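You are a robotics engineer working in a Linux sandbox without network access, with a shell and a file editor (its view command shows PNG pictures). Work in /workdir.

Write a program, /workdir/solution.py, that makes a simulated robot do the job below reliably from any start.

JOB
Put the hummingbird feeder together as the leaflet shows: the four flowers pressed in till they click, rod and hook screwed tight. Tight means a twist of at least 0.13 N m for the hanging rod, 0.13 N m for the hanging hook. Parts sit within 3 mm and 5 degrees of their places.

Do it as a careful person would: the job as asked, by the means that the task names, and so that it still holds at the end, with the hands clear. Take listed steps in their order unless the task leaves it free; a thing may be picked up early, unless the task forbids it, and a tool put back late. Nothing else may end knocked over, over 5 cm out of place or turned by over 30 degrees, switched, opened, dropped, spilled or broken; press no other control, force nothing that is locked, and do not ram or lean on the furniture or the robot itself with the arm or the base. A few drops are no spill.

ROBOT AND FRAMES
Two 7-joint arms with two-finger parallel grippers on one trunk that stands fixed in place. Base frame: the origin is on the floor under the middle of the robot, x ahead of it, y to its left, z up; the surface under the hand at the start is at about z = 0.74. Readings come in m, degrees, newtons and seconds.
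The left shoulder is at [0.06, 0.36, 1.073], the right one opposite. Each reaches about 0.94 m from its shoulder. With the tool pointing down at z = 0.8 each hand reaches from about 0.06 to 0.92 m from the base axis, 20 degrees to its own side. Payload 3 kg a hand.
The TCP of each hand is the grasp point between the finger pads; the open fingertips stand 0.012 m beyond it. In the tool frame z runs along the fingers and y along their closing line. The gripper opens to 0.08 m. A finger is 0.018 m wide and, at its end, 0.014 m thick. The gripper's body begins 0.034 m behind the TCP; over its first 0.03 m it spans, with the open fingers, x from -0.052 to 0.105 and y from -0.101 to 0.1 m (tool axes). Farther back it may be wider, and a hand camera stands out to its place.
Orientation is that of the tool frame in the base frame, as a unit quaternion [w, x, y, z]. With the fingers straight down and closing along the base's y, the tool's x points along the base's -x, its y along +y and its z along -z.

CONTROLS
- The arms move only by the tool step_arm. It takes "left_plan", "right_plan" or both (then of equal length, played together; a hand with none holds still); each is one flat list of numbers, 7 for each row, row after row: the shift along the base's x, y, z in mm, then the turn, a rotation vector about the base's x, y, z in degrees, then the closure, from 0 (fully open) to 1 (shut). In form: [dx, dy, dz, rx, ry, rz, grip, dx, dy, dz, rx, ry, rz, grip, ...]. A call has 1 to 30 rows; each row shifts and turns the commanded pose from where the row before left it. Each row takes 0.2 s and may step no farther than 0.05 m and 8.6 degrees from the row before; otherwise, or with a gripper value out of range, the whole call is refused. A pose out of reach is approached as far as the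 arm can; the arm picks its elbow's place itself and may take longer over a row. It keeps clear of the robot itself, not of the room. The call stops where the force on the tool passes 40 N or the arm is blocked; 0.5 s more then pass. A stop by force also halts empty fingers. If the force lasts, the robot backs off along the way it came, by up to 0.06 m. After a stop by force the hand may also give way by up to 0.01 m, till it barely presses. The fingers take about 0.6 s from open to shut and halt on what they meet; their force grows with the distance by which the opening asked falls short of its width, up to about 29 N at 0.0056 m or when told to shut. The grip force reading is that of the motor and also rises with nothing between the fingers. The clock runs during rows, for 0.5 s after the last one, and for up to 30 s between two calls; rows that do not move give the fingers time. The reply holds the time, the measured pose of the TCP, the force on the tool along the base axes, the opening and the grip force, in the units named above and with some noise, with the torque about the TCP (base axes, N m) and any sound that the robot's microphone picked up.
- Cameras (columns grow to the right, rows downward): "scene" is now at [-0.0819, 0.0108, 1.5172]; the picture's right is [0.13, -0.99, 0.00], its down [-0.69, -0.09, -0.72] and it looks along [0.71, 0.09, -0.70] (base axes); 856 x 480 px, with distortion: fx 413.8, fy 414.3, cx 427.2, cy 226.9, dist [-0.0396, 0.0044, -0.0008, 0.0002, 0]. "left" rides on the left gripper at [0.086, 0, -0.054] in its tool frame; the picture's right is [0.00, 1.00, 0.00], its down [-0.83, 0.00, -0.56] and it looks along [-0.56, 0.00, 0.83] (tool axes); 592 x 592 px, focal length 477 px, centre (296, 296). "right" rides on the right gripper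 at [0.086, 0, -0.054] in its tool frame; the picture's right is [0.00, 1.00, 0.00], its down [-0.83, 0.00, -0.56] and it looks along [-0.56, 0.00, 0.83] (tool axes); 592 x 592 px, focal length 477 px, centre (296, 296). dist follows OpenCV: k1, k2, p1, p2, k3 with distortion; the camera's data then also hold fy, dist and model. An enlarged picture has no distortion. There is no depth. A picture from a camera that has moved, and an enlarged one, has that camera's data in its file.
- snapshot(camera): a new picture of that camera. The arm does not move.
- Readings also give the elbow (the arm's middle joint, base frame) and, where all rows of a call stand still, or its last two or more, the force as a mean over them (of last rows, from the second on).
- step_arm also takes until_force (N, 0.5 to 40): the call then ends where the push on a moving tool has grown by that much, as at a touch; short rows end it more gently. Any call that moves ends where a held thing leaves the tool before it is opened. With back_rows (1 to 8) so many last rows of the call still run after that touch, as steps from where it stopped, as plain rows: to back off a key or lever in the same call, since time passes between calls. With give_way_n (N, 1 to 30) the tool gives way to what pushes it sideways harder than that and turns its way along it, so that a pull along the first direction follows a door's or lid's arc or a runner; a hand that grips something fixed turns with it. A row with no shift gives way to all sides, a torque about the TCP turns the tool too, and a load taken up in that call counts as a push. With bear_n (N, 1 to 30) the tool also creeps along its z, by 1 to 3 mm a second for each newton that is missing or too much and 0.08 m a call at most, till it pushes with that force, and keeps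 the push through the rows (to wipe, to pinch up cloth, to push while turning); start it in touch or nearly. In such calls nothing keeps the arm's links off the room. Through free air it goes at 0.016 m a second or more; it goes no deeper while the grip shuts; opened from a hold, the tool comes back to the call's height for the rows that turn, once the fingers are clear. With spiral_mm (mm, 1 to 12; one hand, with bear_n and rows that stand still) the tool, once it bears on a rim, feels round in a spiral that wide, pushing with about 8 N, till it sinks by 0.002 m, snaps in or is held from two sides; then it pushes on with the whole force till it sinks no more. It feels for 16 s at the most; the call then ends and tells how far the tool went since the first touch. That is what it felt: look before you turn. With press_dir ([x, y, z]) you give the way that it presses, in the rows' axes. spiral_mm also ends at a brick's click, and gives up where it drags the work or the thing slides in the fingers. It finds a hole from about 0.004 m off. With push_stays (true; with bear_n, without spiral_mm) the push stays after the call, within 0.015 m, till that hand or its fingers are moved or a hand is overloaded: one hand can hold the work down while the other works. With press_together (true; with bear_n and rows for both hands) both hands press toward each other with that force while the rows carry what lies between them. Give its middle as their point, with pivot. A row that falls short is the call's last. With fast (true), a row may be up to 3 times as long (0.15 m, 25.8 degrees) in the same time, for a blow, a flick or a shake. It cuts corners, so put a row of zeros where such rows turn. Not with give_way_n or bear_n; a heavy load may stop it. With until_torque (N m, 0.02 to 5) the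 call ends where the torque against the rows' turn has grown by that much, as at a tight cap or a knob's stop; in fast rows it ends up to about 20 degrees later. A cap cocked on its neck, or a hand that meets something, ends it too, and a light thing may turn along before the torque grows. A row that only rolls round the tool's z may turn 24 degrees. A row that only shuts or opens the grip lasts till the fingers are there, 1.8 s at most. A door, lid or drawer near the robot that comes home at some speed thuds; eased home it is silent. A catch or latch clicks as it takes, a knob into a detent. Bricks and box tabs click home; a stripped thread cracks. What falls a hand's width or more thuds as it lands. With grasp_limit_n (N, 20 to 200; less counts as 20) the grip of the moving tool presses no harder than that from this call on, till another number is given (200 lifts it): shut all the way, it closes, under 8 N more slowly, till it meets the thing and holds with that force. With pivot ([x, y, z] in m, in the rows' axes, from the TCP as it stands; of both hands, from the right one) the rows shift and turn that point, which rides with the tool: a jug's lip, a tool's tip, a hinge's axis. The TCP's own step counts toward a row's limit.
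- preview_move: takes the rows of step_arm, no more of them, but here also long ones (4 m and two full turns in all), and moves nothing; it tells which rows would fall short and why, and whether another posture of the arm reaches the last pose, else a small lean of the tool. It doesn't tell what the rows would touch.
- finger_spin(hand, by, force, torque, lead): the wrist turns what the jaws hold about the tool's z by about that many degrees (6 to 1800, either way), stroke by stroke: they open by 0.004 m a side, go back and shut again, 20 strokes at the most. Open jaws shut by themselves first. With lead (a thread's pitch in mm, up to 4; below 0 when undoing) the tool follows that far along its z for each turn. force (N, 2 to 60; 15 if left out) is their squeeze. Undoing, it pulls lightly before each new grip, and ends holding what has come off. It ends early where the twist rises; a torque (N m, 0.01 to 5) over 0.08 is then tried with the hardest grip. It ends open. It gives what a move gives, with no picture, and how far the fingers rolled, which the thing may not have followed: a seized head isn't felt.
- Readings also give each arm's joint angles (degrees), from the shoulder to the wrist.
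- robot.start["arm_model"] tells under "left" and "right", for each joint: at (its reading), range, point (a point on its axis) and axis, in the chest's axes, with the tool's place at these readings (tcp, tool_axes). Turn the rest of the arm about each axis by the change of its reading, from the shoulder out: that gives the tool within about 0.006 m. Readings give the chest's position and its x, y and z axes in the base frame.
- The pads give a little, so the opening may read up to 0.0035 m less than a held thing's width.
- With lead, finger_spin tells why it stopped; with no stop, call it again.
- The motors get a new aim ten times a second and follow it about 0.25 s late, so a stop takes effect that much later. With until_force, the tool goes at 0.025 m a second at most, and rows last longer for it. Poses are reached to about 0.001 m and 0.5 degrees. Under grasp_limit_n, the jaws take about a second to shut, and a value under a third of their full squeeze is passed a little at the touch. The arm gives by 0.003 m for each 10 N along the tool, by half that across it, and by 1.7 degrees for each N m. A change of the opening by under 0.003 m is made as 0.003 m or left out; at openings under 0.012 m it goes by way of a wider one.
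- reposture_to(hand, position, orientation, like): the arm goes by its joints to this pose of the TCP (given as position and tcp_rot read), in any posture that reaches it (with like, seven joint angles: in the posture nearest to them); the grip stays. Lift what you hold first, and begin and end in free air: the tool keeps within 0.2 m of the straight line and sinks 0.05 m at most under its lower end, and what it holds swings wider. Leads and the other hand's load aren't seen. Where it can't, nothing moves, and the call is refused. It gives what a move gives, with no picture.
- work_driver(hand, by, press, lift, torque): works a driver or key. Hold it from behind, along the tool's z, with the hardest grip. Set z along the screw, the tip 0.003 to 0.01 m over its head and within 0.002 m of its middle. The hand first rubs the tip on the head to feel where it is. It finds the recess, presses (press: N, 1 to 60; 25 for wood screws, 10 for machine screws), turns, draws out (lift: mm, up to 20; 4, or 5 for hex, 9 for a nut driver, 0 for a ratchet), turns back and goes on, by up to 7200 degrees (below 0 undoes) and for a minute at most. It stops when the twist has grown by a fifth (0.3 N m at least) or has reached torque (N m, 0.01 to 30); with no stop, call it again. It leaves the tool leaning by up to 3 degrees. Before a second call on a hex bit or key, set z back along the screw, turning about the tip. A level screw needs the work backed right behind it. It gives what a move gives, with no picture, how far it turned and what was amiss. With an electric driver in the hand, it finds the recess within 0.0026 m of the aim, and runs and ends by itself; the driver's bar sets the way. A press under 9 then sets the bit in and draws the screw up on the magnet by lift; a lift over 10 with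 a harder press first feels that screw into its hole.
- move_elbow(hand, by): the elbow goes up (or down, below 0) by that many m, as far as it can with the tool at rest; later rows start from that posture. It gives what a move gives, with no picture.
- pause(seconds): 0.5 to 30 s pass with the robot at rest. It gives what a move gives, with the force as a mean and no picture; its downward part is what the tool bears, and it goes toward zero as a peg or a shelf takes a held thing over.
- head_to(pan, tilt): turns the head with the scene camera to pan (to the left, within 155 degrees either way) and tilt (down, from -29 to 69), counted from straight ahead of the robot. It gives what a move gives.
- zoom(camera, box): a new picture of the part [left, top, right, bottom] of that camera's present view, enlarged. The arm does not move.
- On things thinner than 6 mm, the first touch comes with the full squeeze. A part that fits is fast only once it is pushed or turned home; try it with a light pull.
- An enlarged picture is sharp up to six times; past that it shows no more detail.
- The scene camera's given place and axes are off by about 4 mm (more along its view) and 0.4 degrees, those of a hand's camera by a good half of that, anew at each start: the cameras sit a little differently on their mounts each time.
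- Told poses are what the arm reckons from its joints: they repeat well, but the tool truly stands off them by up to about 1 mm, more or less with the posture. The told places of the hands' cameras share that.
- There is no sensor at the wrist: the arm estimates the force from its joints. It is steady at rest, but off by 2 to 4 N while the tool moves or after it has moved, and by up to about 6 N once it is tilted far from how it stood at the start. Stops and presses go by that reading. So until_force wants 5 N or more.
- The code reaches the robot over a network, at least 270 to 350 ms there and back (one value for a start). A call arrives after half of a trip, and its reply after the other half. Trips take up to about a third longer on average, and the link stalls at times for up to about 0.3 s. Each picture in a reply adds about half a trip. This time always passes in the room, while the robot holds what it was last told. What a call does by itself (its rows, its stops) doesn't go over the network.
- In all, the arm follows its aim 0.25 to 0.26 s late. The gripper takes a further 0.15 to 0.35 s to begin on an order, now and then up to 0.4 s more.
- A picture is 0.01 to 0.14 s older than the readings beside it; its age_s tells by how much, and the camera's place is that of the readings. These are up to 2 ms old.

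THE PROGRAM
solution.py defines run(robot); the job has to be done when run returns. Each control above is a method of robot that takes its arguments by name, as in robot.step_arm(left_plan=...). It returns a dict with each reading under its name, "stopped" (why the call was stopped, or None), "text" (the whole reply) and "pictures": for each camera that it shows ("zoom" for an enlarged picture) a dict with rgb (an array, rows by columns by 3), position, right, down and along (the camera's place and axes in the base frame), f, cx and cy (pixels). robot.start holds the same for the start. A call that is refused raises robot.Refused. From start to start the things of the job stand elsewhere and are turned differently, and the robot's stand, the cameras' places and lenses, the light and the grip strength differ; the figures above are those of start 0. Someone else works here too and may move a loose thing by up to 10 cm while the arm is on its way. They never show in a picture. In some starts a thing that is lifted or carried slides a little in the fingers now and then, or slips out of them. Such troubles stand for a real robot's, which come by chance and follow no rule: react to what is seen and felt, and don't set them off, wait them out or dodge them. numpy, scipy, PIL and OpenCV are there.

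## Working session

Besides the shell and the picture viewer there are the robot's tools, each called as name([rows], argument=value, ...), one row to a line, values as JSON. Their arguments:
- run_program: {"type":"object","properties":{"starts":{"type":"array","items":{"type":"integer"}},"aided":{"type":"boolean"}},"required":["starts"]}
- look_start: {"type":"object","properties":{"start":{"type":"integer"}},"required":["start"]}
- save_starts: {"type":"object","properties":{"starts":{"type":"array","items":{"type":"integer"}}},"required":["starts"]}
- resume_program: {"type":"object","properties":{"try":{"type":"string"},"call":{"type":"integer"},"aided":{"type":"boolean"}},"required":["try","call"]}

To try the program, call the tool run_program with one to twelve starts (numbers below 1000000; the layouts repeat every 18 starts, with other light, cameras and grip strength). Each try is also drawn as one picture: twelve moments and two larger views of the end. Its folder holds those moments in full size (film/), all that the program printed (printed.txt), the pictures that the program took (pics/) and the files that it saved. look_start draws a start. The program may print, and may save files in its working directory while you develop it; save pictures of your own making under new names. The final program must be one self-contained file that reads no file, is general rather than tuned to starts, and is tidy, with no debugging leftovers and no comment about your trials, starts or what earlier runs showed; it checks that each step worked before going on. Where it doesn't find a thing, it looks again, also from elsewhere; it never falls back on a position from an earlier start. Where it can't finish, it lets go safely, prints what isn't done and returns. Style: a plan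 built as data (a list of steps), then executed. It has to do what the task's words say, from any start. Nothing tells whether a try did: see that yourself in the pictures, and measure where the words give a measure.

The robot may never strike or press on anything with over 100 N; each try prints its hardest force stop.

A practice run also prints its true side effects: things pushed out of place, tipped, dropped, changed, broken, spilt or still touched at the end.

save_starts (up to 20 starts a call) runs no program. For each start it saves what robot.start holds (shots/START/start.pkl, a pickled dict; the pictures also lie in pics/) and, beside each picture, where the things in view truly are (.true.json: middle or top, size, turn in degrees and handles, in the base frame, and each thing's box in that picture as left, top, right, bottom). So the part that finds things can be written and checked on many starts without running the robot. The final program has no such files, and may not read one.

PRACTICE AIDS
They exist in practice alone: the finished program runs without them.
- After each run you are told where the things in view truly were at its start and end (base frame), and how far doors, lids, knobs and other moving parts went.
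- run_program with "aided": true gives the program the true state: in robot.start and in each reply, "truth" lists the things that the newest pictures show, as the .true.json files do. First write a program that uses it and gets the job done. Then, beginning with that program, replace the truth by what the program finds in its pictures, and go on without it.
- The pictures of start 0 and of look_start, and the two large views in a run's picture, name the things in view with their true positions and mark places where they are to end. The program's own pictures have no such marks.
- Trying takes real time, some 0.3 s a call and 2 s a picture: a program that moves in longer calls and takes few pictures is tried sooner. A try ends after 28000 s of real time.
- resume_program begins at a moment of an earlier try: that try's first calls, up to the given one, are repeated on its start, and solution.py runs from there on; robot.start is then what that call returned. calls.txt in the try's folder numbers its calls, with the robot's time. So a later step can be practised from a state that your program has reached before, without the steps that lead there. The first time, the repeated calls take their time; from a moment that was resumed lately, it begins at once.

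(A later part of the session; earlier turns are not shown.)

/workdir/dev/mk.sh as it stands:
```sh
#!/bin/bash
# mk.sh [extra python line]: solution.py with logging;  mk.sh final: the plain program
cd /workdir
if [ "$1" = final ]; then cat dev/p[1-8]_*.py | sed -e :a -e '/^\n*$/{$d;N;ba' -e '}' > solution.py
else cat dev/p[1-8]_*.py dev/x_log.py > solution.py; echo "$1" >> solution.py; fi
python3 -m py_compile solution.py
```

```bash
cd /workdir; sed -n 280,540p dev/p8_builder.py
```

```text
            held, found = self.compare(hand, hand.load, base)
            if held.score < SURE:
                self.sight_load(hand)
                continue
            hand.seat, seat = inverse(hand.pose) @ held.pose, carry(found.pose, offset)
            if found.score < SURE * 0.75 or norm((seat - place(held.pose))[:2]) > 0.015:
                return None
            goal = pose([*seat[:2], place(held.pose)[2]], axes(upright(held.pose))) @ inverse(hand.seat)
            shift, spin = difference(hand.pose, goal)
            if norm(shift) < 3 * MM and norm(spin) < 2.5:
                return seat
            hand.settle(goal)
        raise Trouble(f"the {hand.load.shape.name} does not line up with the {base.shape.name}")

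    def regain_feeder(self, hand):
        """Looks for the feeder, with the load kept in the hand."""
        hand.step(UP * 0.04)
        x, y, _ = place(self.scene.feeder[0].pose)
        for centre, azimuths in (((max(x, 0.62), y), (130, -130)), *SWEEPS[:4]):
            centre = np.array([*centre, TABLE])
            if self.find_feeder(self.overlook(centre, azimuths), centre, hand.load):
                return
        raise Trouble("the feeder is not where it was")

    def seated(self, thing, step, height):
        """Whether a thing stands upright on one of the step's seats, at the most so many mm too high."""
        gaps = place(thing.pose) - place(self.seats(step))
        return (thing.shape is step.shape and angle(axis(thing.pose), UP) < 5
                and np.any((norm(gaps[:, :2]) < 6 * MM) & (gaps[:, 2] < height * MM)))

    def insert(self, step):
        """Gets the part into its seat; returns the hand, which still holds it, and the part as it will be when home."""
        for thing in self.scene.loose:
            if self.seated(thing, step, step.entered + 2):
                return self.grasp([thing], step).hand, self.homed(thing, step)
        hand, base = self.fetch(step), self.scene.mounted(step.base)[0]
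        offset = None
        for poke in POKES:
            if offset is None:
                seat = self.bring(hand, step)
                offset = place(inverse(base.pose) @ seat)
                self.watch(hand, seat)
            seat = self.align(hand, base, offset)
            if seat is None:
                self.regain_feeder(hand)
                offset = None
                continue
            above = pose(seat + poke + UP * (step.rim * MM + 3 * MM), axes(upright(hand.load.pose))) @ inverse(hand.seat)
            hand.move(shifted(above, UP * 2 * MM), until_force=10)
            if norm(place(above) - place(hand.pose)) > 5 * MM:
                raise Trouble(f"the {step.shape.name} met something above its place")
            hand.settle(above)
            for _ in range(2):
                hand.step(-UP * (place(hand.load.pose)[2] - seat[2] + MM), until_force=6)
                if place(hand.load.pose)[2] - seat[2] < step.entered * MM:
                    return hand, self.homed(hand.load, step)
            hand.move(shifted(above, UP * (HOVER - 3 * MM)))
        raise Trouble(f"the {step.shape.name} does not go onto the {step.base.name}")

    def homed(self, thing, step):
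        """The thing as it is when it is home in the nearest seat."""
        seats = place(self.seats(step))
        return Thing(thing.shape, pose(seats[np.argmin(norm(seats - place(thing.pose)))], axes(upright(thing.pose))))

    def leave(self, hand, part, step):
        """Lets go of a part and checks that it stays in its seat."""
        self.withdraw(hand, hand.hold.opening)
        seen = Thing(part.shape, part.pose)
        self.sight(hand, seen, (2, 2, 2, 3, 3, 8))
        if not self.seated(seen, step, 2.2):
            raise Trouble(f"the {part.shape.name} does not sit in its place")
        self.scene.feeder.append(self.homed(seen, step))

    def set_out(self, step):
        """Sets the dish where both hands can work on it."""
        hand = self.fetch(step)
        dish, seat = hand.load, self.bring(hand, step)
        hand.step(-UP * (place(dish.pose)[2] - TABLE + 2 * MM), until_force=6)
        self.withdraw(hand, hand.hold.opening)
        dish.pose = seat
        self.sight(hand, dish, STANDING)
        self.scene.feeder.append(dish)

    def set_on(self, step):
        """Lays a part on its seat."""
        self.leave(*self.insert(step), step)

    def press_in(self, step):
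        """Presses a part into its seat till it clicks; one that was in already stays silent under the hardest push."""
        self.link.heard = ""
        hand, part = self.insert(step)
        for force in (18, 26, 35):
            hand.step(-UP * 0.02, pace=0.002, until_force=force)
            if "snap" in self.link.heard or "click" in self.link.heard:
                self.scene.feeder.append(part)
                return self.withdraw(hand, hand.hold.opening)
        self.leave(hand, part, step)

    # ------------------------------------------------------------ screwing

    def screw_on(self, step):
        if not self.scene.mounted(step.shape):
            self.start_thread(self.insert(step)[0])
        part = self.scene.mounted(step.shape)[0]
        hand = self.come_over(part)
        for _ in range(3):
            self.run_down(hand, part, step)
            if self.tighten(hand, part, step):
                return
        raise Trouble(f"the {step.shape.name} does not get tight")

    def start_thread(self, hand):
        """Turns the part as far as the wrist goes, so that its thread takes before it is let go."""
        part = hand.load
        self.park(self.other(hand), False)
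        hand.roll(-np.clip(hand.spare - 15, 5, 230), about=place(part.pose), bear_n=7, press_dir=[0, 0, -1])
        self.scene.feeder.append(part)
        self.withdraw(hand, LOOSE)

    def come_over(self, part):
        """Sets the hand that has most room there round a part on the feeder, with open jaws."""
        poses = upright(part.pose) @ HOLDS[part.shape][0].grips
        found = [(option.cost + (hand.name == "left") * 1.5 + abs(hand.arm.spare(option.posture) - 250) / 100, hand, option)
                 for hand in self.hands for option in self.planner.options(hand, poses, np.zeros(len(poses)))]
        if not found:
            raise Trouble(f"the {part.shape.name} is out of reach")
        _, hand, best = min(found, key=lambda entry: entry[0])
        self.park(self.other(hand))
        hand.jaws(LOOSE)
        self.travel(hand, backed(best.pose, APPROACH), best.posture)
        self.sight_screw(hand, part)
        hand.move(shifted(self.screw_grip(hand, part), UP * 5 * MM), until_force=9)
        if norm(place(hand.pose) - place(self.screw_grip(hand, part))) > 0.012:
            raise Trouble(f"the {hand.name} hand met something short of the {part.shape.name}")
        return hand

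    def screw_grip(self, hand, part):
        """The upright grip on a part that is nearest to the hand's pose."""
        spin = wrapped(heading(axes(part.pose) @ X) - hand.azimuth, 180) if part.shape.repeat else 0
        return pose(carry(part.pose, place(HOLDS[part.shape][0].grips[0])), tool(hand.azimuth + spin))

    def sight_screw(self, hand, part):
        """Checks that a part stands on its thread; returns by how much the feeder has turned since the last look."""
        scene, cover = self.scene, self.scene.mounted(COVER)[0]
        try:
            self.sight(hand, part, (2, 2, 1, 1, 1, 8), [part.pose @ pose(R=turn(UP, spin)) for spin in (0, -15, 15)])
        except Trouble:
            scene.feeder.remove(part)
            raise
        seen = upright(part.pose)
        scene.shift_feeder(cover, pose(place(seen), axes(cover.pose)))
        spin = scene.turn_feeder([hand.look()], 45)
        part.pose = seen
        return spin

    def stroke(self, hand, part, degrees, push, back=180):
        """One turn of the part with a light push, then a turn back with open jaws and a look."""
        hand.move(self.screw_grip(hand, part))
        hand.take(part, HOLDS[part.shape][0])
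        hand.roll(-degrees, bear_n=push)
        hand.jaws(LOOSE)
        hand.roll(back, rise=8 * MM)
        return self.sight_screw(hand, part)

    def run_down(self, hand, part, step):
        """Screws the part down till it is at its seat and the whole feeder turns along with it."""
        push = 7
        for _ in range(26):
            spin = self.stroke(hand, part, 225 if hand.spare > 240 else min(135, hand.spare - 12), push)
            if abs(spin) > 8 and self.seated(part, step, 1.6):
                return
            push = min(push + 4 * (abs(spin) > 8), 19)
        raise Trouble(f"the {part.shape.name} does not come down on its thread")

    def tighten(self, hand, part, step):
        """Twists the seated part while the other hand holds the feeder down; tells whether the twist was felt."""
        helper = self.other(hand)
        self.stroke(hand, part, max(wrapped(hand.azimuth - TIGHTEN_AT[hand.name] - 90) + 90, 10), 7, back=0)
        hand.settle(self.screw_grip(hand, part))
        lean = self.planner.leaning(hand)
        if lean is None:
            return False
        aside = shifted(lean.pose, turn(UP, heading(axes(lean.pose) @ X)) @ [0.15, 0, 0.09])
        helper.jaws(0)
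        self.travel(helper, aside, lean.posture, yielding=False)
        helper.settle(shifted(lean.pose, UP * 0.014))
        helper.step(-UP * 0.02, until_force=6)
        helper.rows([STILL] * 4, bear_n=25, push_stays=True, press_dir=[0, 0, -1])
        for degrees in (step.past, 8, 8):
            hand.take(part, HOLDS[part.shape][0])
            hand.rows([(0 * X, -UP * degrees / 6)] * 6)
            twist = hand.twist()
            hand.jaws(LOOSE)
            twist -= hand.twist()
            if twist > TWIST:
                break
        helper.step(UP * 0.02)
        helper.move(aside)
        self.park(helper, False)
        if twist > TWIST:
            self.withdraw(hand, LOOSE)
        return twist > TWIST


# ---------------------------------------------------------------- the plan

# seats: places on the base; rim: height over the seat at which the part first meets the base; entered: height at
# which it is surely in (all mm); past: turn of the hand that tightens a seated screw (degrees).
Step = namedtuple("Step", "text skill shape base seats rim entered past", defaults=(None, None, 0, 0, 0))
PLAN = [
    Step("set the dish out", Builder.set_out, DISH),
    Step("put the cover on the dish", Builder.set_on, COVER, DISH, [(0, 0, 28)], rim=22, entered=3),
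    *(Step(f"press in flower {number}", Builder.press_in, FLOWER, COVER, PORTS, rim=8.6, entered=4)
      for number in (1, 2, 3, 4)),
    Step("screw the rod on", Builder.screw_on, ROD, COVER, [(0, 0, 24)], rim=12, entered=9, past=18),
    Step("slip the ant moat onto the rod", Builder.set_on, MOAT, ROD, [(0, 0, 94)], rim=35, entered=3),
    Step("screw the hook on", Builder.screw_on, HOOK, ROD, [(0, 0, 119)], rim=10, entered=7.5, past=26),
]
ATTEMPTS = 7


def patiently(action):
    """Repeats an action that may be interrupted by further trouble."""
    for _ in range(3):
        try:
            return action()
        except Trouble as trouble:
            print(f"  {trouble}")


def carry_out(builder, step):
    for attempt in range(ATTEMPTS):
        try:
            if attempt or not builder.scene.things:
                builder.survey(step)
            step.skill(builder, step)
            return True
        except Trouble as trouble:
            print(f"{step.text}: {trouble}")
            patiently(builder.recover)
    return False


def run(robot):
    builder = Builder(robot)
    for hand in builder.hands:
        hand.calibrate()
    for number, step in enumerate(PLAN):
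        if not carry_out(builder, step):
            print("Not done:", "; ".join(later.text for later in PLAN[number:]))
            break
        print("Done:", step.text)
    for hand in builder.hands:
        patiently(lambda: builder.park(hand))
```

```bash
cd /workdir; dev/mk.sh "LIMIT=1300"; wc -l solution.py
```

```text
1913 solution.py
```

run_program(starts=[1,14,0,5], aided=true)

```text
start 1: the program ran to its end; ended at 1004 s after 593 calls; force stops 2, the hardest at 56 N; side effects: none; picture: runs/030_start1/film.png
truly, at the start (base frame, m): nectar dish middle [0.787, 0.116, 0.772], turned -88.0 degrees; feeder cover middle [0.655, 0.334, 0.752], turned -101.0 degrees; ant moat middle [0.767, -0.073, 0.76], turned -90.0 degrees; feeder flower middle [0.678, 0.029, 0.753], turned 14.0 degrees; feeder flower middle [0.638, -0.12, 0.751], turned 171.0 degrees; feeder flower middle [0.827, -0.26, 0.751], turned 171.0 degrees; feeder flower middle [0.641, -0.163, 0.751], turned -82.0 degrees; hanging rod middle [0.767, -0.135, 0.812], turned -90.0 degrees; hanging hook middle [0.671, -0.219, 0.778], turned -43.0 degrees; feeder parts board middle [0.735, -0.135, 0.753], turned -90.0 degrees
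truly, at the end (base frame, m): feeder cover middle [0.559, 0.128, 0.78], turned 14.0 degrees; ant moat middle [0.558, 0.127, 0.899], turned -164.0 degrees; feeder flower middle [0.508, 0.115, 0.781], turned -136.0 degrees; feeder flower middle [0.571, 0.078, 0.781], turned 104.0 degrees; feeder flower middle [0.546, 0.178, 0.781], turned -47.0 degrees; feeder flower middle [0.609, 0.141, 0.781], turned 134.0 degrees; hanging rod middle [0.558, 0.128, 0.857], turned 76.0 degrees; hanging hook middle [0.558, 0.128, 0.946], turned -135.0 degrees
[  36   47.6] set the dish out: the dish slipped out of the left hand
[ 509  896.5] screw the hook on: the hook is not where it should be
[ 526  922.4] screw the hook on: the left arm was stopped: stopped (left hand): the force on the tool passed its limit at 54 N (the readings are from after the stop); the commanded pose is now the measured one
[ 542  942.6] screw the hook on: the left arm was stopped: stopped (left hand): the force on the tool passed its limit at 56 N (the readings are from after the stop); the commanded pose is now the measured one
[ 557  964.1] screw the hook on: the hook is not where it should be
[ 569  969.0] screw the hook on: no hook is in sight and within reach
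[ 579  969.0] screw the hook on: no hook is in sight and within reach
[ 589  969.0] screw the hook on: no hook is in sight and within reach
[ 591  999.2] Not done: screw the hook on

start 14: the program ran to its end; ended at 1300 s after 737 calls; force stops 0; side effects: hf hook is still touched; picture: runs/030_start14/film.png
truly, at the start (base frame, m): nectar dish middle [0.839, 0.178, 0.772], turned -96.0 degrees; feeder cover middle [0.666, 0.464, 0.752], turned -32.0 degrees; ant moat middle [0.817, 0.027, 0.76], turned -90.0 degrees; feeder flower middle [0.687, 0.075, 0.751], turned 127.0 degrees; feeder flower middle [0.805, -0.196, 0.751], turned -58.0 degrees; feeder flower middle [0.656, -0.061, 0.751], turned 152.0 degrees; feeder flower middle [0.774, -0.078, 0.759], turned -44.0 degrees; hanging rod middle [0.817, -0.035, 0.812], turned -90.0 degrees; hanging hook middle [0.721, -0.015, 0.778], turned 45.0 degrees; feeder parts board middle [0.785, -0.035, 0.753], turned -90.0 degrees
truly, at the end (base frame, m): nectar dish middle [0.653, 0.239, 0.772], turned -145.0 degrees; feeder cover middle [0.653, 0.239, 0.78], turned -50.0 degrees; ant moat middle [0.654, 0.239, 0.898], turned 174.0 degrees; feeder flower middle [0.693, 0.272, 0.781], turned 146.0 degrees; feeder flower middle [0.614, 0.205, 0.781], turned 54.0 degrees; feeder flower middle [0.62, 0.279, 0.781], turned 24.0 degrees; feeder flower middle [0.687, 0.199, 0.781], turned 159.0 degrees; hanging rod middle [0.653, 0.239, 0.856], turned -14.0 degrees; hanging hook middle [0.653, 0.239, 0.943], turned 19.0 degrees; feeder parts board middle [0.785, -0.035, 0.753], turned -90.0 degrees
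[ 106  180.8] press in flower 2: there is no free way for the right arm
[ 133  223.4] press in flower 2: the flower is not where it should be
[ 447  796.3] screw the rod on: the rod does not get tight
LIMIT

start 0: the program ran to its end; ended at 1301 s after 797 calls; force stops 0; side effects: hf cover is still touched; picture: runs/030_start0/film.png
truly, at the start (base frame, m): nectar dish middle [0.768, 0.102, 0.772], turned -135.0 degrees; feeder cover middle [0.633, 0.36, 0.752], turned -82.0 degrees; ant moat middle [0.858, -0.124, 0.752], turned -72.0 degrees; feeder flower middle [0.641, -0.103, 0.751], turned -128.0 degrees; feeder flower middle [0.718, -0.304, 0.753], turned 149.0 degrees; feeder flower middle [0.639, -0.201, 0.751], turned -6.0 degrees; feeder flower middle [0.81, -0.309, 0.751], turned 44.0 degrees; hanging rod middle [0.767, -0.135, 0.812], turned -90.0 degrees; hanging hook middle [0.727, -0.056, 0.758], turned 161.0 degrees; feeder parts board middle [0.735, -0.135, 0.753], turned -90.0 degrees
truly, at the end (base frame, m): feeder cover middle [0.549, 0.138, 0.78], turned -179.0 degrees; ant moat middle [0.858, -0.124, 0.752], turned -72.0 degrees; feeder flower middle [0.601, 0.138, 0.781], turned 137.0 degrees; feeder flower middle [0.497, 0.137, 0.781], turned 45.0 degrees; feeder flower middle [0.55, 0.086, 0.781], turned -127.0 degrees; feeder flower middle [0.548, 0.19, 0.781], turned -121.0 degrees; hanging rod middle [0.55, 0.138, 0.856], turned 156.0 degrees; hanging hook middle [0.727, -0.056, 0.758], turned 161.0 degrees; feeder parts board middle [0.735, -0.135, 0.753], turned -90.0 degrees
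[ 627 1031.6] screw the rod on: the rod does not get tight
LIMIT

start 5: the program ran to its end; ended at 1300 s after 800 calls; force stops 0; side effects: none; picture: runs/030_start5/film.png
truly, at the start (base frame, m): nectar dish middle [0.776, 0.177, 0.772], turned 31.0 degrees; feeder cover middle [0.616, 0.441, 0.752], turned 23.0 degrees; ant moat middle [0.848, -0.019, 0.752], turned -139.0 degrees; feeder flower middle [0.714, -0.214, 0.751], turned 79.0 degrees; feeder flower middle [0.787, -0.248, 0.751], turned 44.0 degrees; feeder flower middle [0.724, -0.158, 0.759], turned -109.0 degrees; feeder flower middle [0.64, -0.043, 0.751], turned 50.0 degrees; hanging rod middle [0.767, -0.085, 0.812], turned -90.0 degrees; hanging hook middle [0.767, -0.127, 0.756], turned -147.0 degrees; feeder parts board middle [0.735, -0.085, 0.753], turned -90.0 degrees
truly, at the end (base frame, m): feeder cover middle [0.558, 0.187, 0.78], turned 135.0 degrees; ant moat middle [0.848, -0.019, 0.752], turned -139.0 degrees; feeder flower middle [0.595, 0.224, 0.781], turned -104.0 degrees; feeder flower middle [0.595, 0.15, 0.781], turned 150.0 degrees; feeder flower middle [0.522, 0.15, 0.781], turned -119.0 degrees; feeder flower middle [0.521, 0.223, 0.781], turned 179.0 degrees; hanging rod middle [0.558, 0.186, 0.856], turned -113.0 degrees; hanging hook middle [0.767, -0.127, 0.756], turned -147.0 degrees; feeder parts board middle [0.735, -0.085, 0.753], turned -90.0 degrees
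[ 151  235.6] press in flower 3: the flower does not line up with the cover
[ 666 1090.0] screw the rod on: the rod does not get tight
LIMIT
```

```bash
cd /workdir; sed -n '/===== 6/,$p' runs/030_start1/log.txt | cut -c1-230
```

```text
[ 222  381.8] ===== 6 screw the rod on
[ 222  381.8]  pickup  -> right mount hold0 cost 1.4 [766.4, -134.6, 748.0] t0.2 h-6
[ 225  387.3]  travel right -> [766.6, -134.7, 895.6] t0 az-6 q[11, 46, 9, 76, -8, 59, -153]
[ 226  387.3]  sight right rod 0.86 moved(tool) [0.1, 0.4, 0.9] 0.2deg [766.5, -135.3, 747.1] t0.1 h-5
[ 230  395.0]  take rod -> 19.8
[ 232  397.8]  sight right rod 0.86 moved(tool) [0.5, -0.2, -1.2] 0.3deg [766.4, -134.8, 798.2] t0.4 h-4
[ 232  397.8]   park left
[ 233  401.4]    travel left -> [450.1, 450.2, 1020.0] t0 az180 q[-9, -22, -4, 150, -2, 52, -12]
[ 236  406.3]  travel right -> [553.4, 140.4, 914.0] t1 az3 q[38, 37, 10, 89, -8, 55, -133]
[ 236  406.3]  lookout right -> cost 3.9
[ 238  411.4]  travel left -> [552.7, 347.2, 940.8] t18 az90 q[0, 3, -2, 136, 26, 45, -112]
[ 240  411.4]  compare rod 0.79 0.79 part [553.7, 140.7, 817.3] t0.2 h7 by [-0.3, -0.0, -0.2] base [552.7, 140.3, 767.9] t0.1 h4 by [-0.6, -0.8, 0.1]
[ 244  419.3]    ~ step_arm right {'until_force': 6} stopped in row 2 (right hand): force F [1.8, -0.6, 3.0] at [552.7, 140.4, 894.9]
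[ 244  419.3] insert  -> load [553.7, 140.9, 798.5] t0.2 h8 seat [552.7, 140.2, 791.9] t0.0 h8
[ 244  419.3] start_thread right
[ 244  419.3]  park left
[ 245  422.8]   travel left -> [449.7, 449.5, 1020.2] t0 az180 q[-10, -22, -3, 150, -2, 52, -12]
[ 248  433.5] come_over rod
[ 248  433.5]  park left
[ 248  433.5]   travel left -> [449.9, 449.4, 1020.1] t0 az180 q[-10, -22, -3, 150, -2, 52, -12]
[ 251  444.2]  travel right -> [555.7, 141.7, 945.1] t0 az3 q[36, 35, 12, 87, -8, 58, -133]
[ 252  444.2]  sight right rod 0.67 moved(tool) [0.4, -0.0, 0.0] 0.4deg [554.9, 142.5, 797.4] t0.4 h137
[ 254  448.5] run_down right rod
[ 256  451.9]   take rod -> 19.5
[ 260  460.7]   sight right rod 0.68 moved(tool) [-0.7, -0.6, 0.5] 0.5deg [555.2, 142.8, 796.4] t0.3 h-88
[ 261  460.7]  stroke right rod -> 225 push 7 spin 0.0 part [555.2, 142.8, 796.4] t0.0 h-88 spare 207 az -42
[ 263  465.3]   take rod -> 19.5
[ 267  472.6]   sight right rod 0.61 moved(tool) [-0.3, 0.3, 0.1] 0.6deg [553.9, 142.6, 796.1] t0.5 h121
[ 268  472.6]  stroke right rod -> 135 push 7 spin -1.5 part [553.9, 142.6, 796.1] t0.0 h121 spare 247 az 2
[ 270  477.6]   take rod -> 19.5
[ 274  486.2]   sight right rod 0.76 moved(tool) [-0.8, 0.3, -0.3] 0.9deg [553.5, 142.9, 795.6] t0.3 h-89
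[ 275  486.2]  stroke right rod -> 225 push 7 spin -1.0 part [553.5, 142.9, 795.6] t0.0 h-89 spare 205 az -42
[ 277  491.5]   take rod -> 19.5
[ 281  499.1]   sight right rod 0.59 moved(tool) [-1.4, 0.4, -0.0] 1.1deg [553.4, 143.1, 794.9] t0.4 h120
[ 282  499.1]  stroke right rod -> 135 push 7 spin 0.0 part [553.4, 143.1, 794.9] t0.0 h120 spare 245 az 3
[ 284  503.3]   take rod -> 19.5
[ 288  511.9]   sight right rod 0.65 moved(tool) [-1.6, -0.0, -0.1] 0.7deg [552.7, 144.1, 794.0] t0.0 h-122
[ 289  511.9]  stroke right rod -> 225 push 7 spin -2.5 part [552.7, 144.1, 794.0] t0.0 h-122 spare 203 az -42
[ 291  516.6]   take rod -> 19.5
[ 295  524.3]   sight right rod 0.59 moved(tool) [-1.6, -0.2, -0.6] 0.5deg [552.3, 143.5, 794.1] t0.3 h87
[ 296  524.3]  stroke right rod -> 135 push 7 spin 0.0 part [552.3, 143.5, 794.1] t0.0 h87 spare 243 az 3
[ 298  528.8]   take rod -> 19.5
[ 302  537.3]   sight right rod 0.74 moved(tool) [-1.3, 0.1, 0.0] 1.0deg [551.4, 145.2, 793.4] t0.1 h-123
[ 303  537.3]  stroke right rod -> 225 push 7 spin -2.5 part [551.4, 145.2, 793.4] t0.0 h-123 spare 200 az -42
[ 305  542.1]   take rod -> 19.5
[ 309  549.6]   sight right rod 0.56 moved(tool) [-1.2, 0.4, -0.3] 0.6deg [550.6, 145.1, 793.1] t0.1 h85
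[ 310  549.6]  stroke right rod -> 135 push 7 spin -1.5 part [550.6, 145.1, 793.1] t0.0 h85 spare 242 az 3
[ 312  554.4]   take rod -> 19.5
[ 316  563.0]   sight right rod 0.79 moved(tool) [-0.9, -0.2, -0.3] 0.4deg [549.3, 146.5, 792.7] t0.2 h-126
[ 317  563.0]  stroke right rod -> 225 push 7 spin -2.0 part [549.3, 146.5, 792.7] t0.0 h-126 spare 199 az -42
[ 319  567.8]   take rod -> 19.5
[ 323  575.5]   sight right rod 0.64 moved(tool) [-0.6, 0.5, 0.1] 0.8deg [548.6, 146.3, 792.3] t0.6 h100
[ 324  575.5]  stroke right rod -> 135 push 7 spin -0.5 part [548.6, 146.3, 792.3] t0.0 h100 spare 241 az 3
[ 326  580.4]   take rod -> 19.5
[ 330  589.0]   sight right rod 0.72 moved(tool) [-1.2, 0.7, -0.2] 1.3deg [548.1, 147.1, 791.8] t0.3 h-125
[ 331  589.0]  stroke right rod -> 225 push 7 spin 18.0 part [548.1, 147.1, 791.8] t0.0 h-125 spare 199 az -42
[ 331  589.0] tighten right rod
[ 333  593.5]   take rod -> 19.5
[ 337  598.5]   sight right rod 0.67 moved(tool) [-0.4, 0.1, -0.1] 0.2deg [547.7, 148.1, 791.8] t0.2 h-168
[ 338  598.5]  stroke right rod -> 28 push 7 spin -27.0 part [547.7, 148.1, 791.8] t0.0 h-168 spare 173 az -70
[ 340  602.8]  leaning right -> cost 2.6
[ 344  614.6]  travel left -> [524.8, 343.3, 884.9] t44 az92 q[-95, 70, 77, 139, -39, 44, -75]
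[ 347  620.8]    ~ step_arm left {'until_force': 6} stopped in row 2 (left hand): force F [-1.7, -1.7, 0.4] at [528.9, 192.8, 792.0]
[ 349  624.8]  take rod -> 19.5
[ 362  643.8]  twist  -> 0.057
[ 375  661.9]  twist  -> 0.017
[ 376  663.9]  take rod -> 19.5
[ 389  682.9]  twist  -> 0.152
[ 402  701.4]  twist  -> 0.068
[ 403  703.7]  take rod -> 19.5
[ 416  722.5]  twist  -> 0.251
[ 429  740.9]  twist  -> -0.082
[ 431  745.1]  park left
[ 434  754.6]   travel left -> [450.5, 450.8, 1020.3] t0 az-180 q[-10, -22, -3, 150, -1, 52, -12]
[ 437  758.2]    TRUTH nectar dish [546.0, 146.0, 772.0] yaw 16.0 tilt 0
[ 437  758.2]    TRUTH hanging rod [546.0, 146.0, 857.0] yaw 124.0 tilt 0
[ 437  758.2] ## Done: screw the rod on
[ 437  758.2] ===== 7 slip the ant moat onto the rod
[ 437  758.2]  pickup  -> right mount hold0 cost 1.2 [766.4, -72.3, 748.2] t0.5 h0
[ 441  767.8]  travel right -> [760.7, -66.8, 817.8] t9 az-45 q[23, 55, 1, 73, -13, 50, -103]
[ 442  767.8]  sight right moat 0.96 moved(tool) [0.9, 0.0, -0.5] 0.8deg [767.1, -73.0, 748.8] t0.4 h0
[ 445  774.6]  take moat -> 47.7
[ 447  777.2]  sight right moat 0.92 moved(tool) [0.0, -0.1, 0.5] 0.1deg [767.1, -72.5, 797.5] t0.4 h1
[ 450  784.6]  travel right -> [546.3, 148.5, 956.1] t11 az-82 q[44, 38, 5, 79, -12, 70, -45]
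[ 450  784.6]  lookout right -> cost 3.0
[ 452  790.0]  travel left -> [598.0, 348.1, 1064.7] t18 az75 q[-1, 2, -3, 117, 19, 68, -117]
[ 454  790.0]  compare moat 0.82 0.68 part [546.5, 148.0, 932.1] t0.3 h-36 by [0.1, -0.5, -2.6] base [545.6, 145.9, 791.9] t0.2 h159 by [-0.7, -2.2, 0.5]
[ 458  798.9] insert  -> load [546.4, 145.6, 886.9] t0.3 h-35 seat [545.7, 146.0, 885.4] t0.0 h-35
[ 458  798.9] leave right moat
[ 461  802.7]  sight right moat 0.93 moved(tool) [0.2, -0.6, -1.4] 0.2deg [546.2, 146.2, 886.8] t0.2 h-36
[ 463  805.5]    TRUTH nectar dish [546.0, 146.0, 772.0] yaw 16.0 tilt 0
[ 463  805.5]    TRUTH ant moat [546.0, 146.0, 899.0] yaw -126.0 tilt 0
[ 463  805.5] ## Done: slip the ant moat onto the rod
[ 463  805.5] ===== 8 screw the hook on
[ 463  805.5]  pickup  -> right mount hold0 cost 1.7 [670.5, -218.9, 743.8] t0.2 h-43
[ 467  815.0]  travel right -> [669.7, -218.9, 846.6] t0 az-44 q[8, 31, 5, 110, -4, 39, -121]
[ 468  815.0]  sight right hook 0.90 moved(tool) [2.9, -0.4, -3.3] 6.2deg [670.5, -218.4, 747.3] t6.4 h-44
[ 472  822.9]  take hook -> 4.3
[ 474  825.6]  sight right hook 0.89 moved(tool) [-1.6, -0.2, -0.4] 3.1deg [670.2, -218.0, 797.1] t3.4 h-45
[ 476  831.4]  travel right -> [550.1, 144.3, 987.5] t3 az-5 q[38, 33, 10, 83, -3, 66, -128]
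[ 476  831.4]  lookout right -> cost 3.0
[ 476  831.4]  travel left -> [597.8, 348.5, 1065.2] t18 az75 q[-1, 2, -3, 117, 18, 68, -117]
[ 478  831.4]  compare hook 0.74 0.52 part [546.5, 144.8, 933.6] t3.1 h-5 by [-0.3, 0.0, -1.0] base [544.4, 145.8, 790.3] t0.2 h159 by [-1.3, -0.2, -1.1]
[ 482  836.6]  compare hook 0.75 0.58 part [545.7, 145.6, 933.4] t0.4 h-5 by [0.2, -0.0, 0.1] base [544.4, 146.1, 790.3] t0.2 h158 by [0.2, 0.2, -1.1]
[ 486  844.2]    ~ step_arm right {'until_force': 6} stopped in row 1 (right hand): force F [1.7, -1.1, 1.3] at [550.8, 146.0, 969.6]
[ 486  844.2] insert  -> load [544.7, 147.0, 916.1] t0.3 h-5 seat [544.3, 146.1, 910.4] t0.0 h-5
[ 486  844.2] start_thread right
[ 486  844.2]  park left
[ 487  847.9]   travel left -> [450.2, 450.5, 1019.9] t0 az-180 q[-11, -22, -2, 150, -1, 52, -12]
[ 490  859.2] come_over hook
[ 490  859.2]  park left
[ 490  859.2]   travel left -> [450.2, 450.3, 1019.9] t0 az180 q[-11, -22, -2, 150, -1, 52, -12]
[ 493  868.0]  travel right -> [545.2, 146.0, 1018.2] t0 az-55 q[40, 30, 8, 84, -5, 66, -76]
[ 494  868.0]  sight right hook 0.78 moved(tool) [-1.1, -0.4, 0.6] 1.5deg [545.0, 148.0, 914.7] t1.2 h124
[ 496  872.5] run_down right hook
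[ 498  875.6]   take hook -> 4.3
[ 502  883.5]   sight right hook 0.85 moved(tool) [-2.5, 1.2, -0.5] 1.8deg [543.4, 147.8, 914.8] t2.1 h-12
[ 503  883.5]  stroke right hook -> 135 push 7 spin -2.5 part [543.4, 147.8, 914.8] t0.0 h-12 spare 236 az -10
[ 505  888.5]   take hook -> 4.3
[ 509  896.5]   sight right hook 0.00 moved(tool) [0.0, 0.0, 0.0] 0.0deg [544.0, 148.5, 915.3] t0.2 h-147
[ 509  896.5] ## screw the hook on: the hook is not where it should be
[ 509  896.5] recover 
[ 509  896.5] survey 
[ 511  902.8]   travel right -> [601.7, -253.4, 1115.3] t0 az-130 q[10, -1, 1, 113, 0, 68, -39]
[ 512  905.6]   travel left -> [601.6, 52.7, 1114.9] t0 az130 q[22, 12, 8, 97, -2, 72, -19]
[ 514  905.6]  overlook  -> (array([ 0.73, -0.1 ]), [True, True])
[ 514  905.6]  find_feeder  -> (True, '[557.3, 127.5, 885.4] t0.1 h2')
[ 514  905.6]  add board -> [733.0, -134.8, 740.0] t0.0 h-90
[ 524  905.6]  add hook -> [562.9, 175.1, 906.0] t109.9 h-30
[ 524  905.6]   meeting left hook -> cost 1.3
[ 524  905.6]   meeting left hook -> cost 1.5
[ 524  905.6]   meeting left hook -> cost 1.7
[ 524  905.6]  pickup  -> left pass hold2 cost 4.8 [562.9, 175.1, 906.0] t109.9 h-30
[ 526  922.4]     ~ reposture_to left {} stops so far: 1, the hardest at 54 N | stopped (left hand): the force on the tool passed its limit at 54 N (the readings are from after the stop) F [-0.8, 0.4, -2.6] at [587.2, 155.4, 977.4
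[ 526  922.4] ## screw the hook on: the left arm was stopped: stopped (left hand): the force on the tool passed its limit at 54 N (the readings are from after the stop); the commanded pose is now the measured one
[ 526  922.4] recover 
[ 526  922.4] survey 
[ 526  922.4]   travel right -> [601.8, -253.1, 1115.3] t0 az-130 q[10, -1, 1, 113, 0, 68, -39]
[ 528  926.5]   travel left -> [601.5, 53.0, 1115.1] t0 az130 q[24, 12, 6, 97, -1, 72, -19]
[ 530  926.5]  overlook  -> (array([ 0.73, -0.1 ]), [True, True])
[ 530  926.5]  find_feeder  -> (True, '[556.3, 126.8, 885.4] t0.1 h1')
[ 530  926.5]  add board -> [733.6, -134.5, 740.0] t0.0 h-90
[ 540  926.5]  add hook -> [560.8, 173.5, 907.9] t114.3 h-34
[ 540  926.5]   meeting left hook -> cost 1.3
[ 540  926.5]   meeting left hook -> cost 1.4
[ 540  926.5]   meeting left hook -> cost 1.7
[ 540  926.5]  pickup  -> left pass hold2 cost 4.8 [560.8, 173.5, 907.9] t114.3 h-34
[ 542  942.6]     ~ reposture_to left {} stops so far: 2, the hardest at 56 N | stopped (left hand): the force on the tool passed its limit at 56 N (the readings are from after the stop) F [-0.8, -0.9, 1.0] at [587.3, 140.3, 982.0
[ 542  942.6] ## screw the hook on: the left arm was stopped: stopped (left hand): the force on the tool passed its limit at 56 N (the readings are from after the stop); the commanded pose is now the measured one
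[ 542  942.6] recover 
[ 542  942.6] survey 
[ 542  942.6]   travel right -> [601.8, -253.1, 1115.1] t0 az-130 q[10, -1, 1, 113, 0, 68, -39]
[ 544  946.3]   travel left -> [601.6, 52.6, 1116.1] t0 az130 q[23, 12, 7, 97, -1, 71, -19]
[ 546  946.3]  overlook  -> (array([ 0.73, -0.1 ]), [True, True])
[ 546  946.3]  find_feeder  -> (True, '[556.9, 126.8, 885.4] t0.1 h2')
[ 546  946.3]  add board -> [734.1, -134.9, 740.0] t0.0 h-90
[ 554  946.3]  add hook -> [572.9, 168.7, 923.9] t117.0 h137
[ 554  946.3]   meeting left hook -> cost 1.8
[ 554  946.3]   meeting left hook -> cost 1.5
[ 554  946.3]   meeting left hook -> cost 1.3
[ 554  946.3]   meeting left hook -> cost 1.4
[ 554  946.3]   meeting left hook -> cost 1.4
[ 554  946.3]   meeting right hook -> cost 1.8
[ 554  946.3]   meeting left hook -> cost 1.2
[ 554  946.3]   meeting right hook -> cost 1.5
[ 554  946.3]  pickup  -> left pass hold2 cost 4.9 [572.9, 168.7, 923.9] t117.0 h137
[ 556  964.1]  travel left -> [573.9, 148.5, 974.1] t19 az71 q[19, 13, 8, 115, -20, 63, -70]
[ 557  964.1]  sight left hook 0.09 moved(tool) [-0.6, -3.4, -0.3] 1.1deg [569.1, 169.0, 924.9] t117.8 h137
[ 557  964.1] ## screw the hook on: the hook is not where it should be
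[ 557  964.1] recover 
[ 557  964.1] survey 
[ 557  964.1]   travel right -> [601.6, -253.0, 1115.2] t0 az-130 q[10, -1, 1, 113, 0, 68, -39]
[ 559  969.0]   travel left -> [601.6, 53.5, 1114.8] t0 az130 q[23, 12, 8, 97, -2, 71, -19]
[ 561  969.0]  overlook  -> (array([ 0.73, -0.1 ]), [True, True])
[ 561  969.0]  find_feeder  -> (True, '[556.2, 127.6, 885.4] t0.1 h1')
[ 561  969.0]  add board -> [733.0, -134.0, 740.0] t0.0 h-90
[ 569  969.0]  add hook -> [528.3, 123.1, 882.6] t42.7 h114
[ 569  969.0]  pickup  -> None
[ 569  969.0] ## screw the hook on: no hook is in sight and within reach
[ 569  969.0] recover 
[ 569  969.0] survey 
[ 569  969.0]   travel right -> [601.8, -253.2, 1115.0] t0 az-130 q[10, -1, 1, 113, 0, 68, -39]
[ 569  969.0]   travel left -> [601.6, 53.5, 1114.8] t0 az130 q[23, 12, 8, 97, -2, 71, -19]
[ 571  969.0]  overlook  -> (array([ 0.73, -0.1 ]), [True, True])
[ 571  969.0]  find_feeder  -> (True, '[556.2, 127.6, 885.4] t0.1 h1')
[ 571  969.0]  add board -> [733.2, -134.0, 740.0] t0.0 h-90
[ 579  969.0]  add hook -> [529.1, 123.1, 881.6] t41.8 h114
[ 579  969.0]  pickup  -> None
[ 579  969.0] ## screw the hook on: no hook is in sight and within reach
[ 579  969.0] recover 
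[ 579  969.0] survey 
[ 579  969.0]   travel right -> [601.8, -253.2, 1115.0] t0 az-130 q[10, -1, 1, 113, 0, 68, -39]
[ 579  969.0]   travel left -> [601.6, 53.5, 1114.8] t0 az130 q[23, 12, 8, 97, -2, 71, -19]
[ 581  969.0]  overlook  -> (array([ 0.73, -0.1 ]), [True, True])
[ 581  969.0]  find_feeder  -> (True, '[556.2, 127.6, 885.4] t0.1 h1')
[ 581  969.0]  add board -> [733.2, -134.3, 740.0] t0.0 h-90
[ 589  969.0]  add hook -> [528.2, 123.0, 882.4] t42.8 h115
[ 589  969.0]  pickup  -> None
[ 589  969.0] ## screw the hook on: no hook is in sight and within reach
[ 589  969.0] recover 
[ 591  999.2]    TRUTH nectar dish [558.0, 128.0, 772.0] yaw -32.0 tilt 0
[ 591  999.2]    TRUTH hanging hook [558.0, 128.0, 946.0] yaw -135.0 tilt 0
[ 591  999.2] ## Not done: screw the hook on
[ 591  999.2] park left
[ 592 1001.9]  travel left -> [449.6, 450.3, 1020.5] t0 az180 q[-9, -22, -4, 150, -2, 52, -12]
[ 592 1001.9] park right
[ 593 1004.1]  travel right -> [449.1, -450.0, 1020.1] t0 az180 q[-9, -22, -4, 150, -2, 52, -11]
```

```bash
cd /workdir; sed -n '/===== 6/,$p' runs/030_start14/log.txt | grep -v -e 'take ' -e 'sight right rod' -e 'sight left rod' | cut -c1-200 | head -130
```

```text
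[ 249  439.1] ===== 6 screw the rod on
[ 249  439.1]  pickup  -> right shift hold2 cost 11.8 [817.5, -34.8, 748.0] t0.2 h-8
[ 252  445.0]  travel right -> [810.3, -50.2, 890.0] t20 az-113 q[13, 54, 11, 67, 9, 46, -54]
[ 259  455.6]  put_down right
[ 262  463.2]   travel right -> [605.0, -240.1, 854.2] t19 az-23 q[0, 28, 10, 112, 8, 56, -152]
[ 265  469.0]  survey 
[ 267  474.6]    travel right -> [601.0, -253.7, 1115.1] t0 az-130 q[10, -1, 1, 114, 0, 68, -39]
[ 269  478.7]    travel left -> [601.2, 52.7, 1114.7] t0 az130 q[22, 12, 9, 97, -2, 72, -19]
[ 271  478.7]   overlook  -> (array([ 0.73, -0.1 ]), [True, True])
[ 271  478.7]   find_feeder  -> (False, '[561.6, 258.6, 769.8] t0.0 h-47')
[ 271  478.7]   add board -> [786.3, -33.8, 740.0] t0.0 h-90
[ 273  478.7]   add hook -> [722.0, -14.0, 748.0] t0.2 h45
[ 279  478.7]   add moat -> [818.0, 28.4, 748.1] t0.3 h169
[ 280  490.1]    travel left -> [491.3, 233.4, 1115.3] t0 az130 q[12, -19, 4, 132, 1, 67, -35]
[ 281  492.5]    travel right -> [492.1, -73.7, 1114.7] t0 az-130 q[20, -7, 13, 120, 2, 67, -18]
[ 283  492.5]   overlook  -> (array([0.62, 0.08]), [True, True])
[ 283  492.5]   find_feeder  -> (True, '[561.1, 259.0, 769.8] t0.0 h-46')
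[ 288  502.0]    travel right -> [645.6, -416.5, 1114.6] t0 az-100 q[1, 5, -6, 105, 0, 69, -86]
[ 289  505.2]    travel left -> [507.0, -119.8, 1114.9] t0 az150 q[37, 18, 12, 88, -4, 74, 19]
[ 291  505.2]   overlook  -> (array([ 0.68, -0.22]), [True, True])
[ 291  505.2]   find_feeder  -> (False, '[561.1, 259.0, 769.8] t0.0 h-46')
[ 293  505.2]   add rod -> [606.9, -240.4, 740.0] t0.1 h5
[ 293  505.2]  pickup  -> right mount hold0 cost 3.1 [606.9, -240.4, 740.0] t0.1 h5
[ 294  511.2]   park left
[ 295  514.3]    travel left -> [449.9, 451.0, 1020.3] t0 az180 q[-9, -22, -4, 150, -2, 52, -12]
[ 296  517.8]  travel right -> [607.0, -240.2, 887.6] t0 az20 q[1, 18, 11, 125, -6, 37, -183]
[ 306  536.0]  travel right -> [604.0, 232.0, 915.3] t0 az0 q[45, 67, 6, 35, -6, 78, -131]
[ 306  536.0]  lookout right -> cost 3.7
[ 307  540.4]  travel left -> [550.2, 432.6, 941.1] t18 az105 q[-8, 3, -4, 137, 27, 43, -108]
[ 309  540.4]  compare rod 0.79 0.84 part [604.4, 231.7, 817.0] t0.3 h-16 by [-1.0, -0.4, -0.9] base [603.9, 232.0, 767.4] t0.1 h-32 by [-1.5, 0.3, -0.5]
[ 312  547.2]    ~ step_arm right {'until_force': 6} stopped in row 2 (right hand): force F [-0.4, -0.1, -1.4] at [604.9, 231.8, 896.1]
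[ 312  547.2] insert  -> load [604.2, 232.2, 797.6] t0.2 h-15 seat [603.8, 232.0, 791.9] t0.0 h-15
[ 312  547.2] start_thread right
[ 312  547.2]  park left
[ 313  550.6]   travel left -> [450.0, 450.5, 1020.1] t0 az-180 q[-10, -22, -4, 150, -2, 52, -12]
[ 316  561.5] come_over rod
[ 316  561.5]  park right
[ 317  566.2]   travel right -> [449.8, -449.6, 1020.5] t0 az180 q[-10, -22, -3, 150, -2, 52, -12]
[ 320  572.0]  travel left -> [605.1, 233.3, 944.5] t0 az-155 q[8, 11, 5, 124, -2, 45, 39]
[ 323  576.3] run_down left rod
[ 330  588.5]  stroke left rod -> 225 push 7 spin -2.0 part [610.0, 232.1, 796.7] t0.0 h-128 spare 205 az 160
[ 337  600.4]  stroke left rod -> 135 push 7 spin -6.0 part [614.1, 233.9, 796.1] t0.0 h81 spare 248 az -155
[ 344  614.0]  stroke left rod -> 225 push 7 spin -0.5 part [615.9, 233.6, 796.0] t0.0 h-159 spare 205 az 160
[ 351  626.8]  stroke left rod -> 135 push 7 spin -3.5 part [617.4, 233.8, 795.6] t0.0 h67 spare 248 az -155
[ 358  640.7]  stroke left rod -> 225 push 7 spin -1.0 part [619.4, 233.9, 794.7] t0.0 h-173 spare 205 az 160
[ 365  653.2]  stroke left rod -> 135 push 7 spin -3.0 part [621.4, 235.7, 794.3] t0.0 h68 spare 248 az -155
[ 372  666.9]  stroke left rod -> 225 push 7 spin -0.5 part [622.6, 235.7, 793.4] t0.0 h-173 spare 205 az 160
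[ 379  679.7]  stroke left rod -> 135 push 7 spin -3.0 part [624.0, 237.0, 793.2] t0.0 h36 spare 247 az -155
[ 386  693.8]  stroke left rod -> 225 push 7 spin -1.5 part [626.0, 236.0, 792.8] t0.0 h-174 spare 205 az 160
[ 393  706.1]  stroke left rod -> 135 push 7 spin -3.5 part [628.1, 237.7, 792.7] t0.0 h51 spare 247 az -155
[ 400  719.0]  stroke left rod -> 225 push 7 spin -6.5 part [628.8, 237.2, 791.6] t0.0 h169 spare 205 az 160
[ 407  731.4]  stroke left rod -> 135 push 7 spin -44.5 part [631.0, 238.0, 791.7] t0.0 h33 spare 247 az -155
[ 407  731.4] tighten left rod
[ 414  741.8]  stroke left rod -> 75 push 7 spin 15.0 part [631.9, 236.0, 791.7] t0.0 h-40 spare 177 az 130
[ 416  746.2]  leaning left -> None
[ 416  746.2] run_down left rod
[ 423  757.6]  stroke left rod -> 135 push 7 spin -45.0 part [635.6, 235.5, 791.6] t0.0 h-177 spare 219 az 175
[ 423  757.6] tighten left rod
[ 430  767.2]  stroke left rod -> 45 push 7 spin -45.0 part [636.8, 234.4, 791.6] t0.0 h138 spare 177 az 130
[ 432  771.6]  leaning left -> None
[ 432  771.6] run_down left rod
[ 439  783.2]  stroke left rod -> 135 push 7 spin -44.5 part [638.4, 233.2, 791.7] t0.0 h-12 spare 219 az 175
[ 439  783.2] tighten left rod
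[ 446  793.4]  stroke left rod -> 45 push 7 spin -44.5 part [640.2, 232.3, 791.7] t0.0 h-57 spare 177 az 130
[ 447  796.3]  leaning left -> None
[ 447  796.3] ## screw the rod on: the rod does not get tight
[ 447  796.3] recover 
[ 449  800.0] survey 
[ 451  804.0]   travel left -> [601.3, 53.7, 1114.4] t0 az130 q[23, 12, 8, 97, -2, 71, -19]
[ 453  808.5]   travel right -> [600.9, -253.7, 1115.1] t0 az-130 q[5, -1, 6, 113, 0, 68, -39]
[ 455  808.5]  overlook  -> (array([ 0.73, -0.1 ]), [True, True])
[ 455  808.5]  find_feeder  -> (True, '[639.6, 233.1, 791.7] t0.0 h-57')
[ 455  808.5]  add board -> [786.3, -33.8, 740.0] t0.0 h-90
[ 461  808.5]  add hook -> [722.0, -13.9, 748.0] t0.0 h44
[ 463  808.5]  add moat -> [818.3, 28.5, 748.1] t0.3 h171
[ 463  808.5] come_over rod
[ 463  808.5]  park right
[ 464  820.2]   travel right -> [449.5, -451.3, 1020.4] t0 az180 q[-9, -22, -4, 150, -2, 52, -12]
[ 467  827.1]  travel left -> [639.8, 233.1, 940.1] t0 az-147 q[14, 17, -1, 117, 0, 46, 45]
[ 470  831.5] run_down left rod
[ 477  843.4]  stroke left rod -> 225 push 7 spin -38.0 part [641.8, 232.7, 791.4] t0.0 h48 spare 211 az 168
[ 477  843.4] tighten left rod
[ 484  853.4]  stroke left rod -> 38 push 7 spin -37.0 part [642.8, 232.9, 791.6] t0.0 h24 spare 176 az 130
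[ 486  857.7]  leaning left -> cost 6.0
[ 488  864.2]  travel right -> [634.4, 42.6, 884.9] t44 az-84 q[-27, 68, 66, 103, -28, 30, -62]
[ 491  870.4]    ~ step_arm right {'until_force': 6} stopped in row 3 (right hand): force F [-0.1, -0.8, 1.5] at [617.8, 191.5, 792.1]
[ 506  893.5]  twist  -> 0.206
[ 519  912.9]  twist  -> 0.053
[ 533  934.0]  twist  -> 0.223
[ 546  953.1]  twist  -> 0.162
[ 560  974.7]  twist  -> 0.170
[ 573  994.2]  twist  -> 0.202
[ 575  998.5]  park right
[ 576 1002.1]   travel right -> [449.6, -450.1, 1020.0] t0 az180 q[-10, -22, -3, 150, -1, 52, -12]
[ 576 1002.1] run_down left rod
[ 583 1013.1]  stroke left rod -> 133 push 7 spin -40.5 part [645.2, 234.0, 791.7] t0.0 h-156 spare 189 az 144
[ 583 1013.1] tighten left rod
[ 590 1022.3]  stroke left rod -> 14 push 7 spin -13.5 part [646.1, 233.6, 791.6] t0.0 h176 spare 176 az 130
[ 592 1026.7]  leaning left -> cost 4.4
[ 593 1030.5]  travel right -> [655.6, 34.7, 885.7] t44 az-87 q[-26, 67, 64, 101, -26, 28, -62]
[ 596 1036.8]    ~ step_arm right {'until_force': 6} stopped in row 2 (right hand): force F [0.4, -2.2, 1.6] at [648.6, 185.4, 792.2]
[ 611 1059.6]  twist  -> 0.337
[ 624 1078.6]  twist  -> 0.123
[ 626 1082.8]  park right
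[ 627 1086.5]   travel right -> [449.4, -450.4, 1019.7] t0 az180 q[-10, -22, -4, 150, -1, 52, -12]
[ 630 1090.3]    TRUTH nectar dish [648.0, 235.0, 772.0] yaw -137.0 tilt 0
[ 630 1090.3]    TRUTH hanging rod [648.0, 235.0, 856.0] yaw -7.0 tilt 0
[ 630 1090.3] ## Done: screw the rod on
[ 630 1090.3] ===== 7 slip the ant moat onto the rod
[ 630 1090.3]  pickup  -> left mount hold0 cost 2.0 [818.3, 28.5, 748.1] t0.3 h171
[ 634 1099.2]  travel left -> [804.5, 39.6, 817.4] t20 az140 q[18, 59, 6, 71, 2, 31, -20]
[ 635 1099.2]  sight left moat 0.95 moved(tool) [-1.1, -1.2, 0.3] 0.2deg [818.4, 26.9, 748.2] t0.1 h170
[ 641 1110.3]  sight left moat 0.88 moved(tool) [0.4, 0.0, -1.1] 1.4deg [817.5, 26.8, 798.3] t1.5 h169
[ 644 1118.5]  travel left -> [646.3, 234.0, 956.0] t21 az56 q[-1, 22, 9, 106, 18, 63, -126]
[ 644 1118.5]  lookout left -> cost 3.4
[ 646 1123.4]  travel right -> [647.1, 87.9, 1035.0] t18 az-90 q[24, 31, 13, 84, 10, 55, -60]
[ 648 1123.4]  compare moat 0.92 0.83 part [646.3, 234.2, 934.5] t1.1 h83 by [-0.3, -0.0, -0.8] base [647.7, 235.1, 791.8] t0.2 h158 by [0.9, 0.3, -0.3]
[ 652 1132.5] insert  -> load [648.1, 235.5, 886.3] t0.3 h80 seat [647.7, 235.1, 886.0] t0.0 h80
[ 652 1132.5] leave left moat
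[ 655 1136.0]  sight left moat 0.94 moved(tool) [0.1, 0.3, -0.5] 0.2deg [648.1, 235.2, 886.4] t0.2 h81
[ 657 1138.8]    TRUTH nectar dish [648.0, 235.0, 772.0] yaw -137.0 tilt 0
[ 657 1138.8]    TRUTH ant moat [648.0, 235.0, 898.0] yaw -178.0 tilt 0
[ 657 1138.8] ## Done: slip the ant moat onto the rod
[ 657 1138.8] ===== 8 screw the hook on
[ 657 1138.8]  pickup  -> left mount hold0 cost 1.7 [722.0, -13.9, 748.0] t0.0 h44
[ 658 1141.3]   park right
[ 659 1144.5]    travel right -> [449.7, -449.8, 1020.0] t0 az-180 q[-9, -22, -4, 150, -2, 52, -12]
[ 662 1154.3]  travel left -> [722.1, -14.1, 851.0] t0 az-136 q[29, 54, 1, 68, -1, 58, 74]
[ 663 1154.3]  sight left hook 0.91 moved(tool) [1.9, -0.2, 0.3] 2.3deg [721.7, -14.6, 747.8] t2.3 h44
[ 669 1165.0]  sight left hook 0.91 moved(tool) [1.7, -0.1, 0.2] 4.6deg [722.2, -14.0, 798.1] t6.8 h44
```

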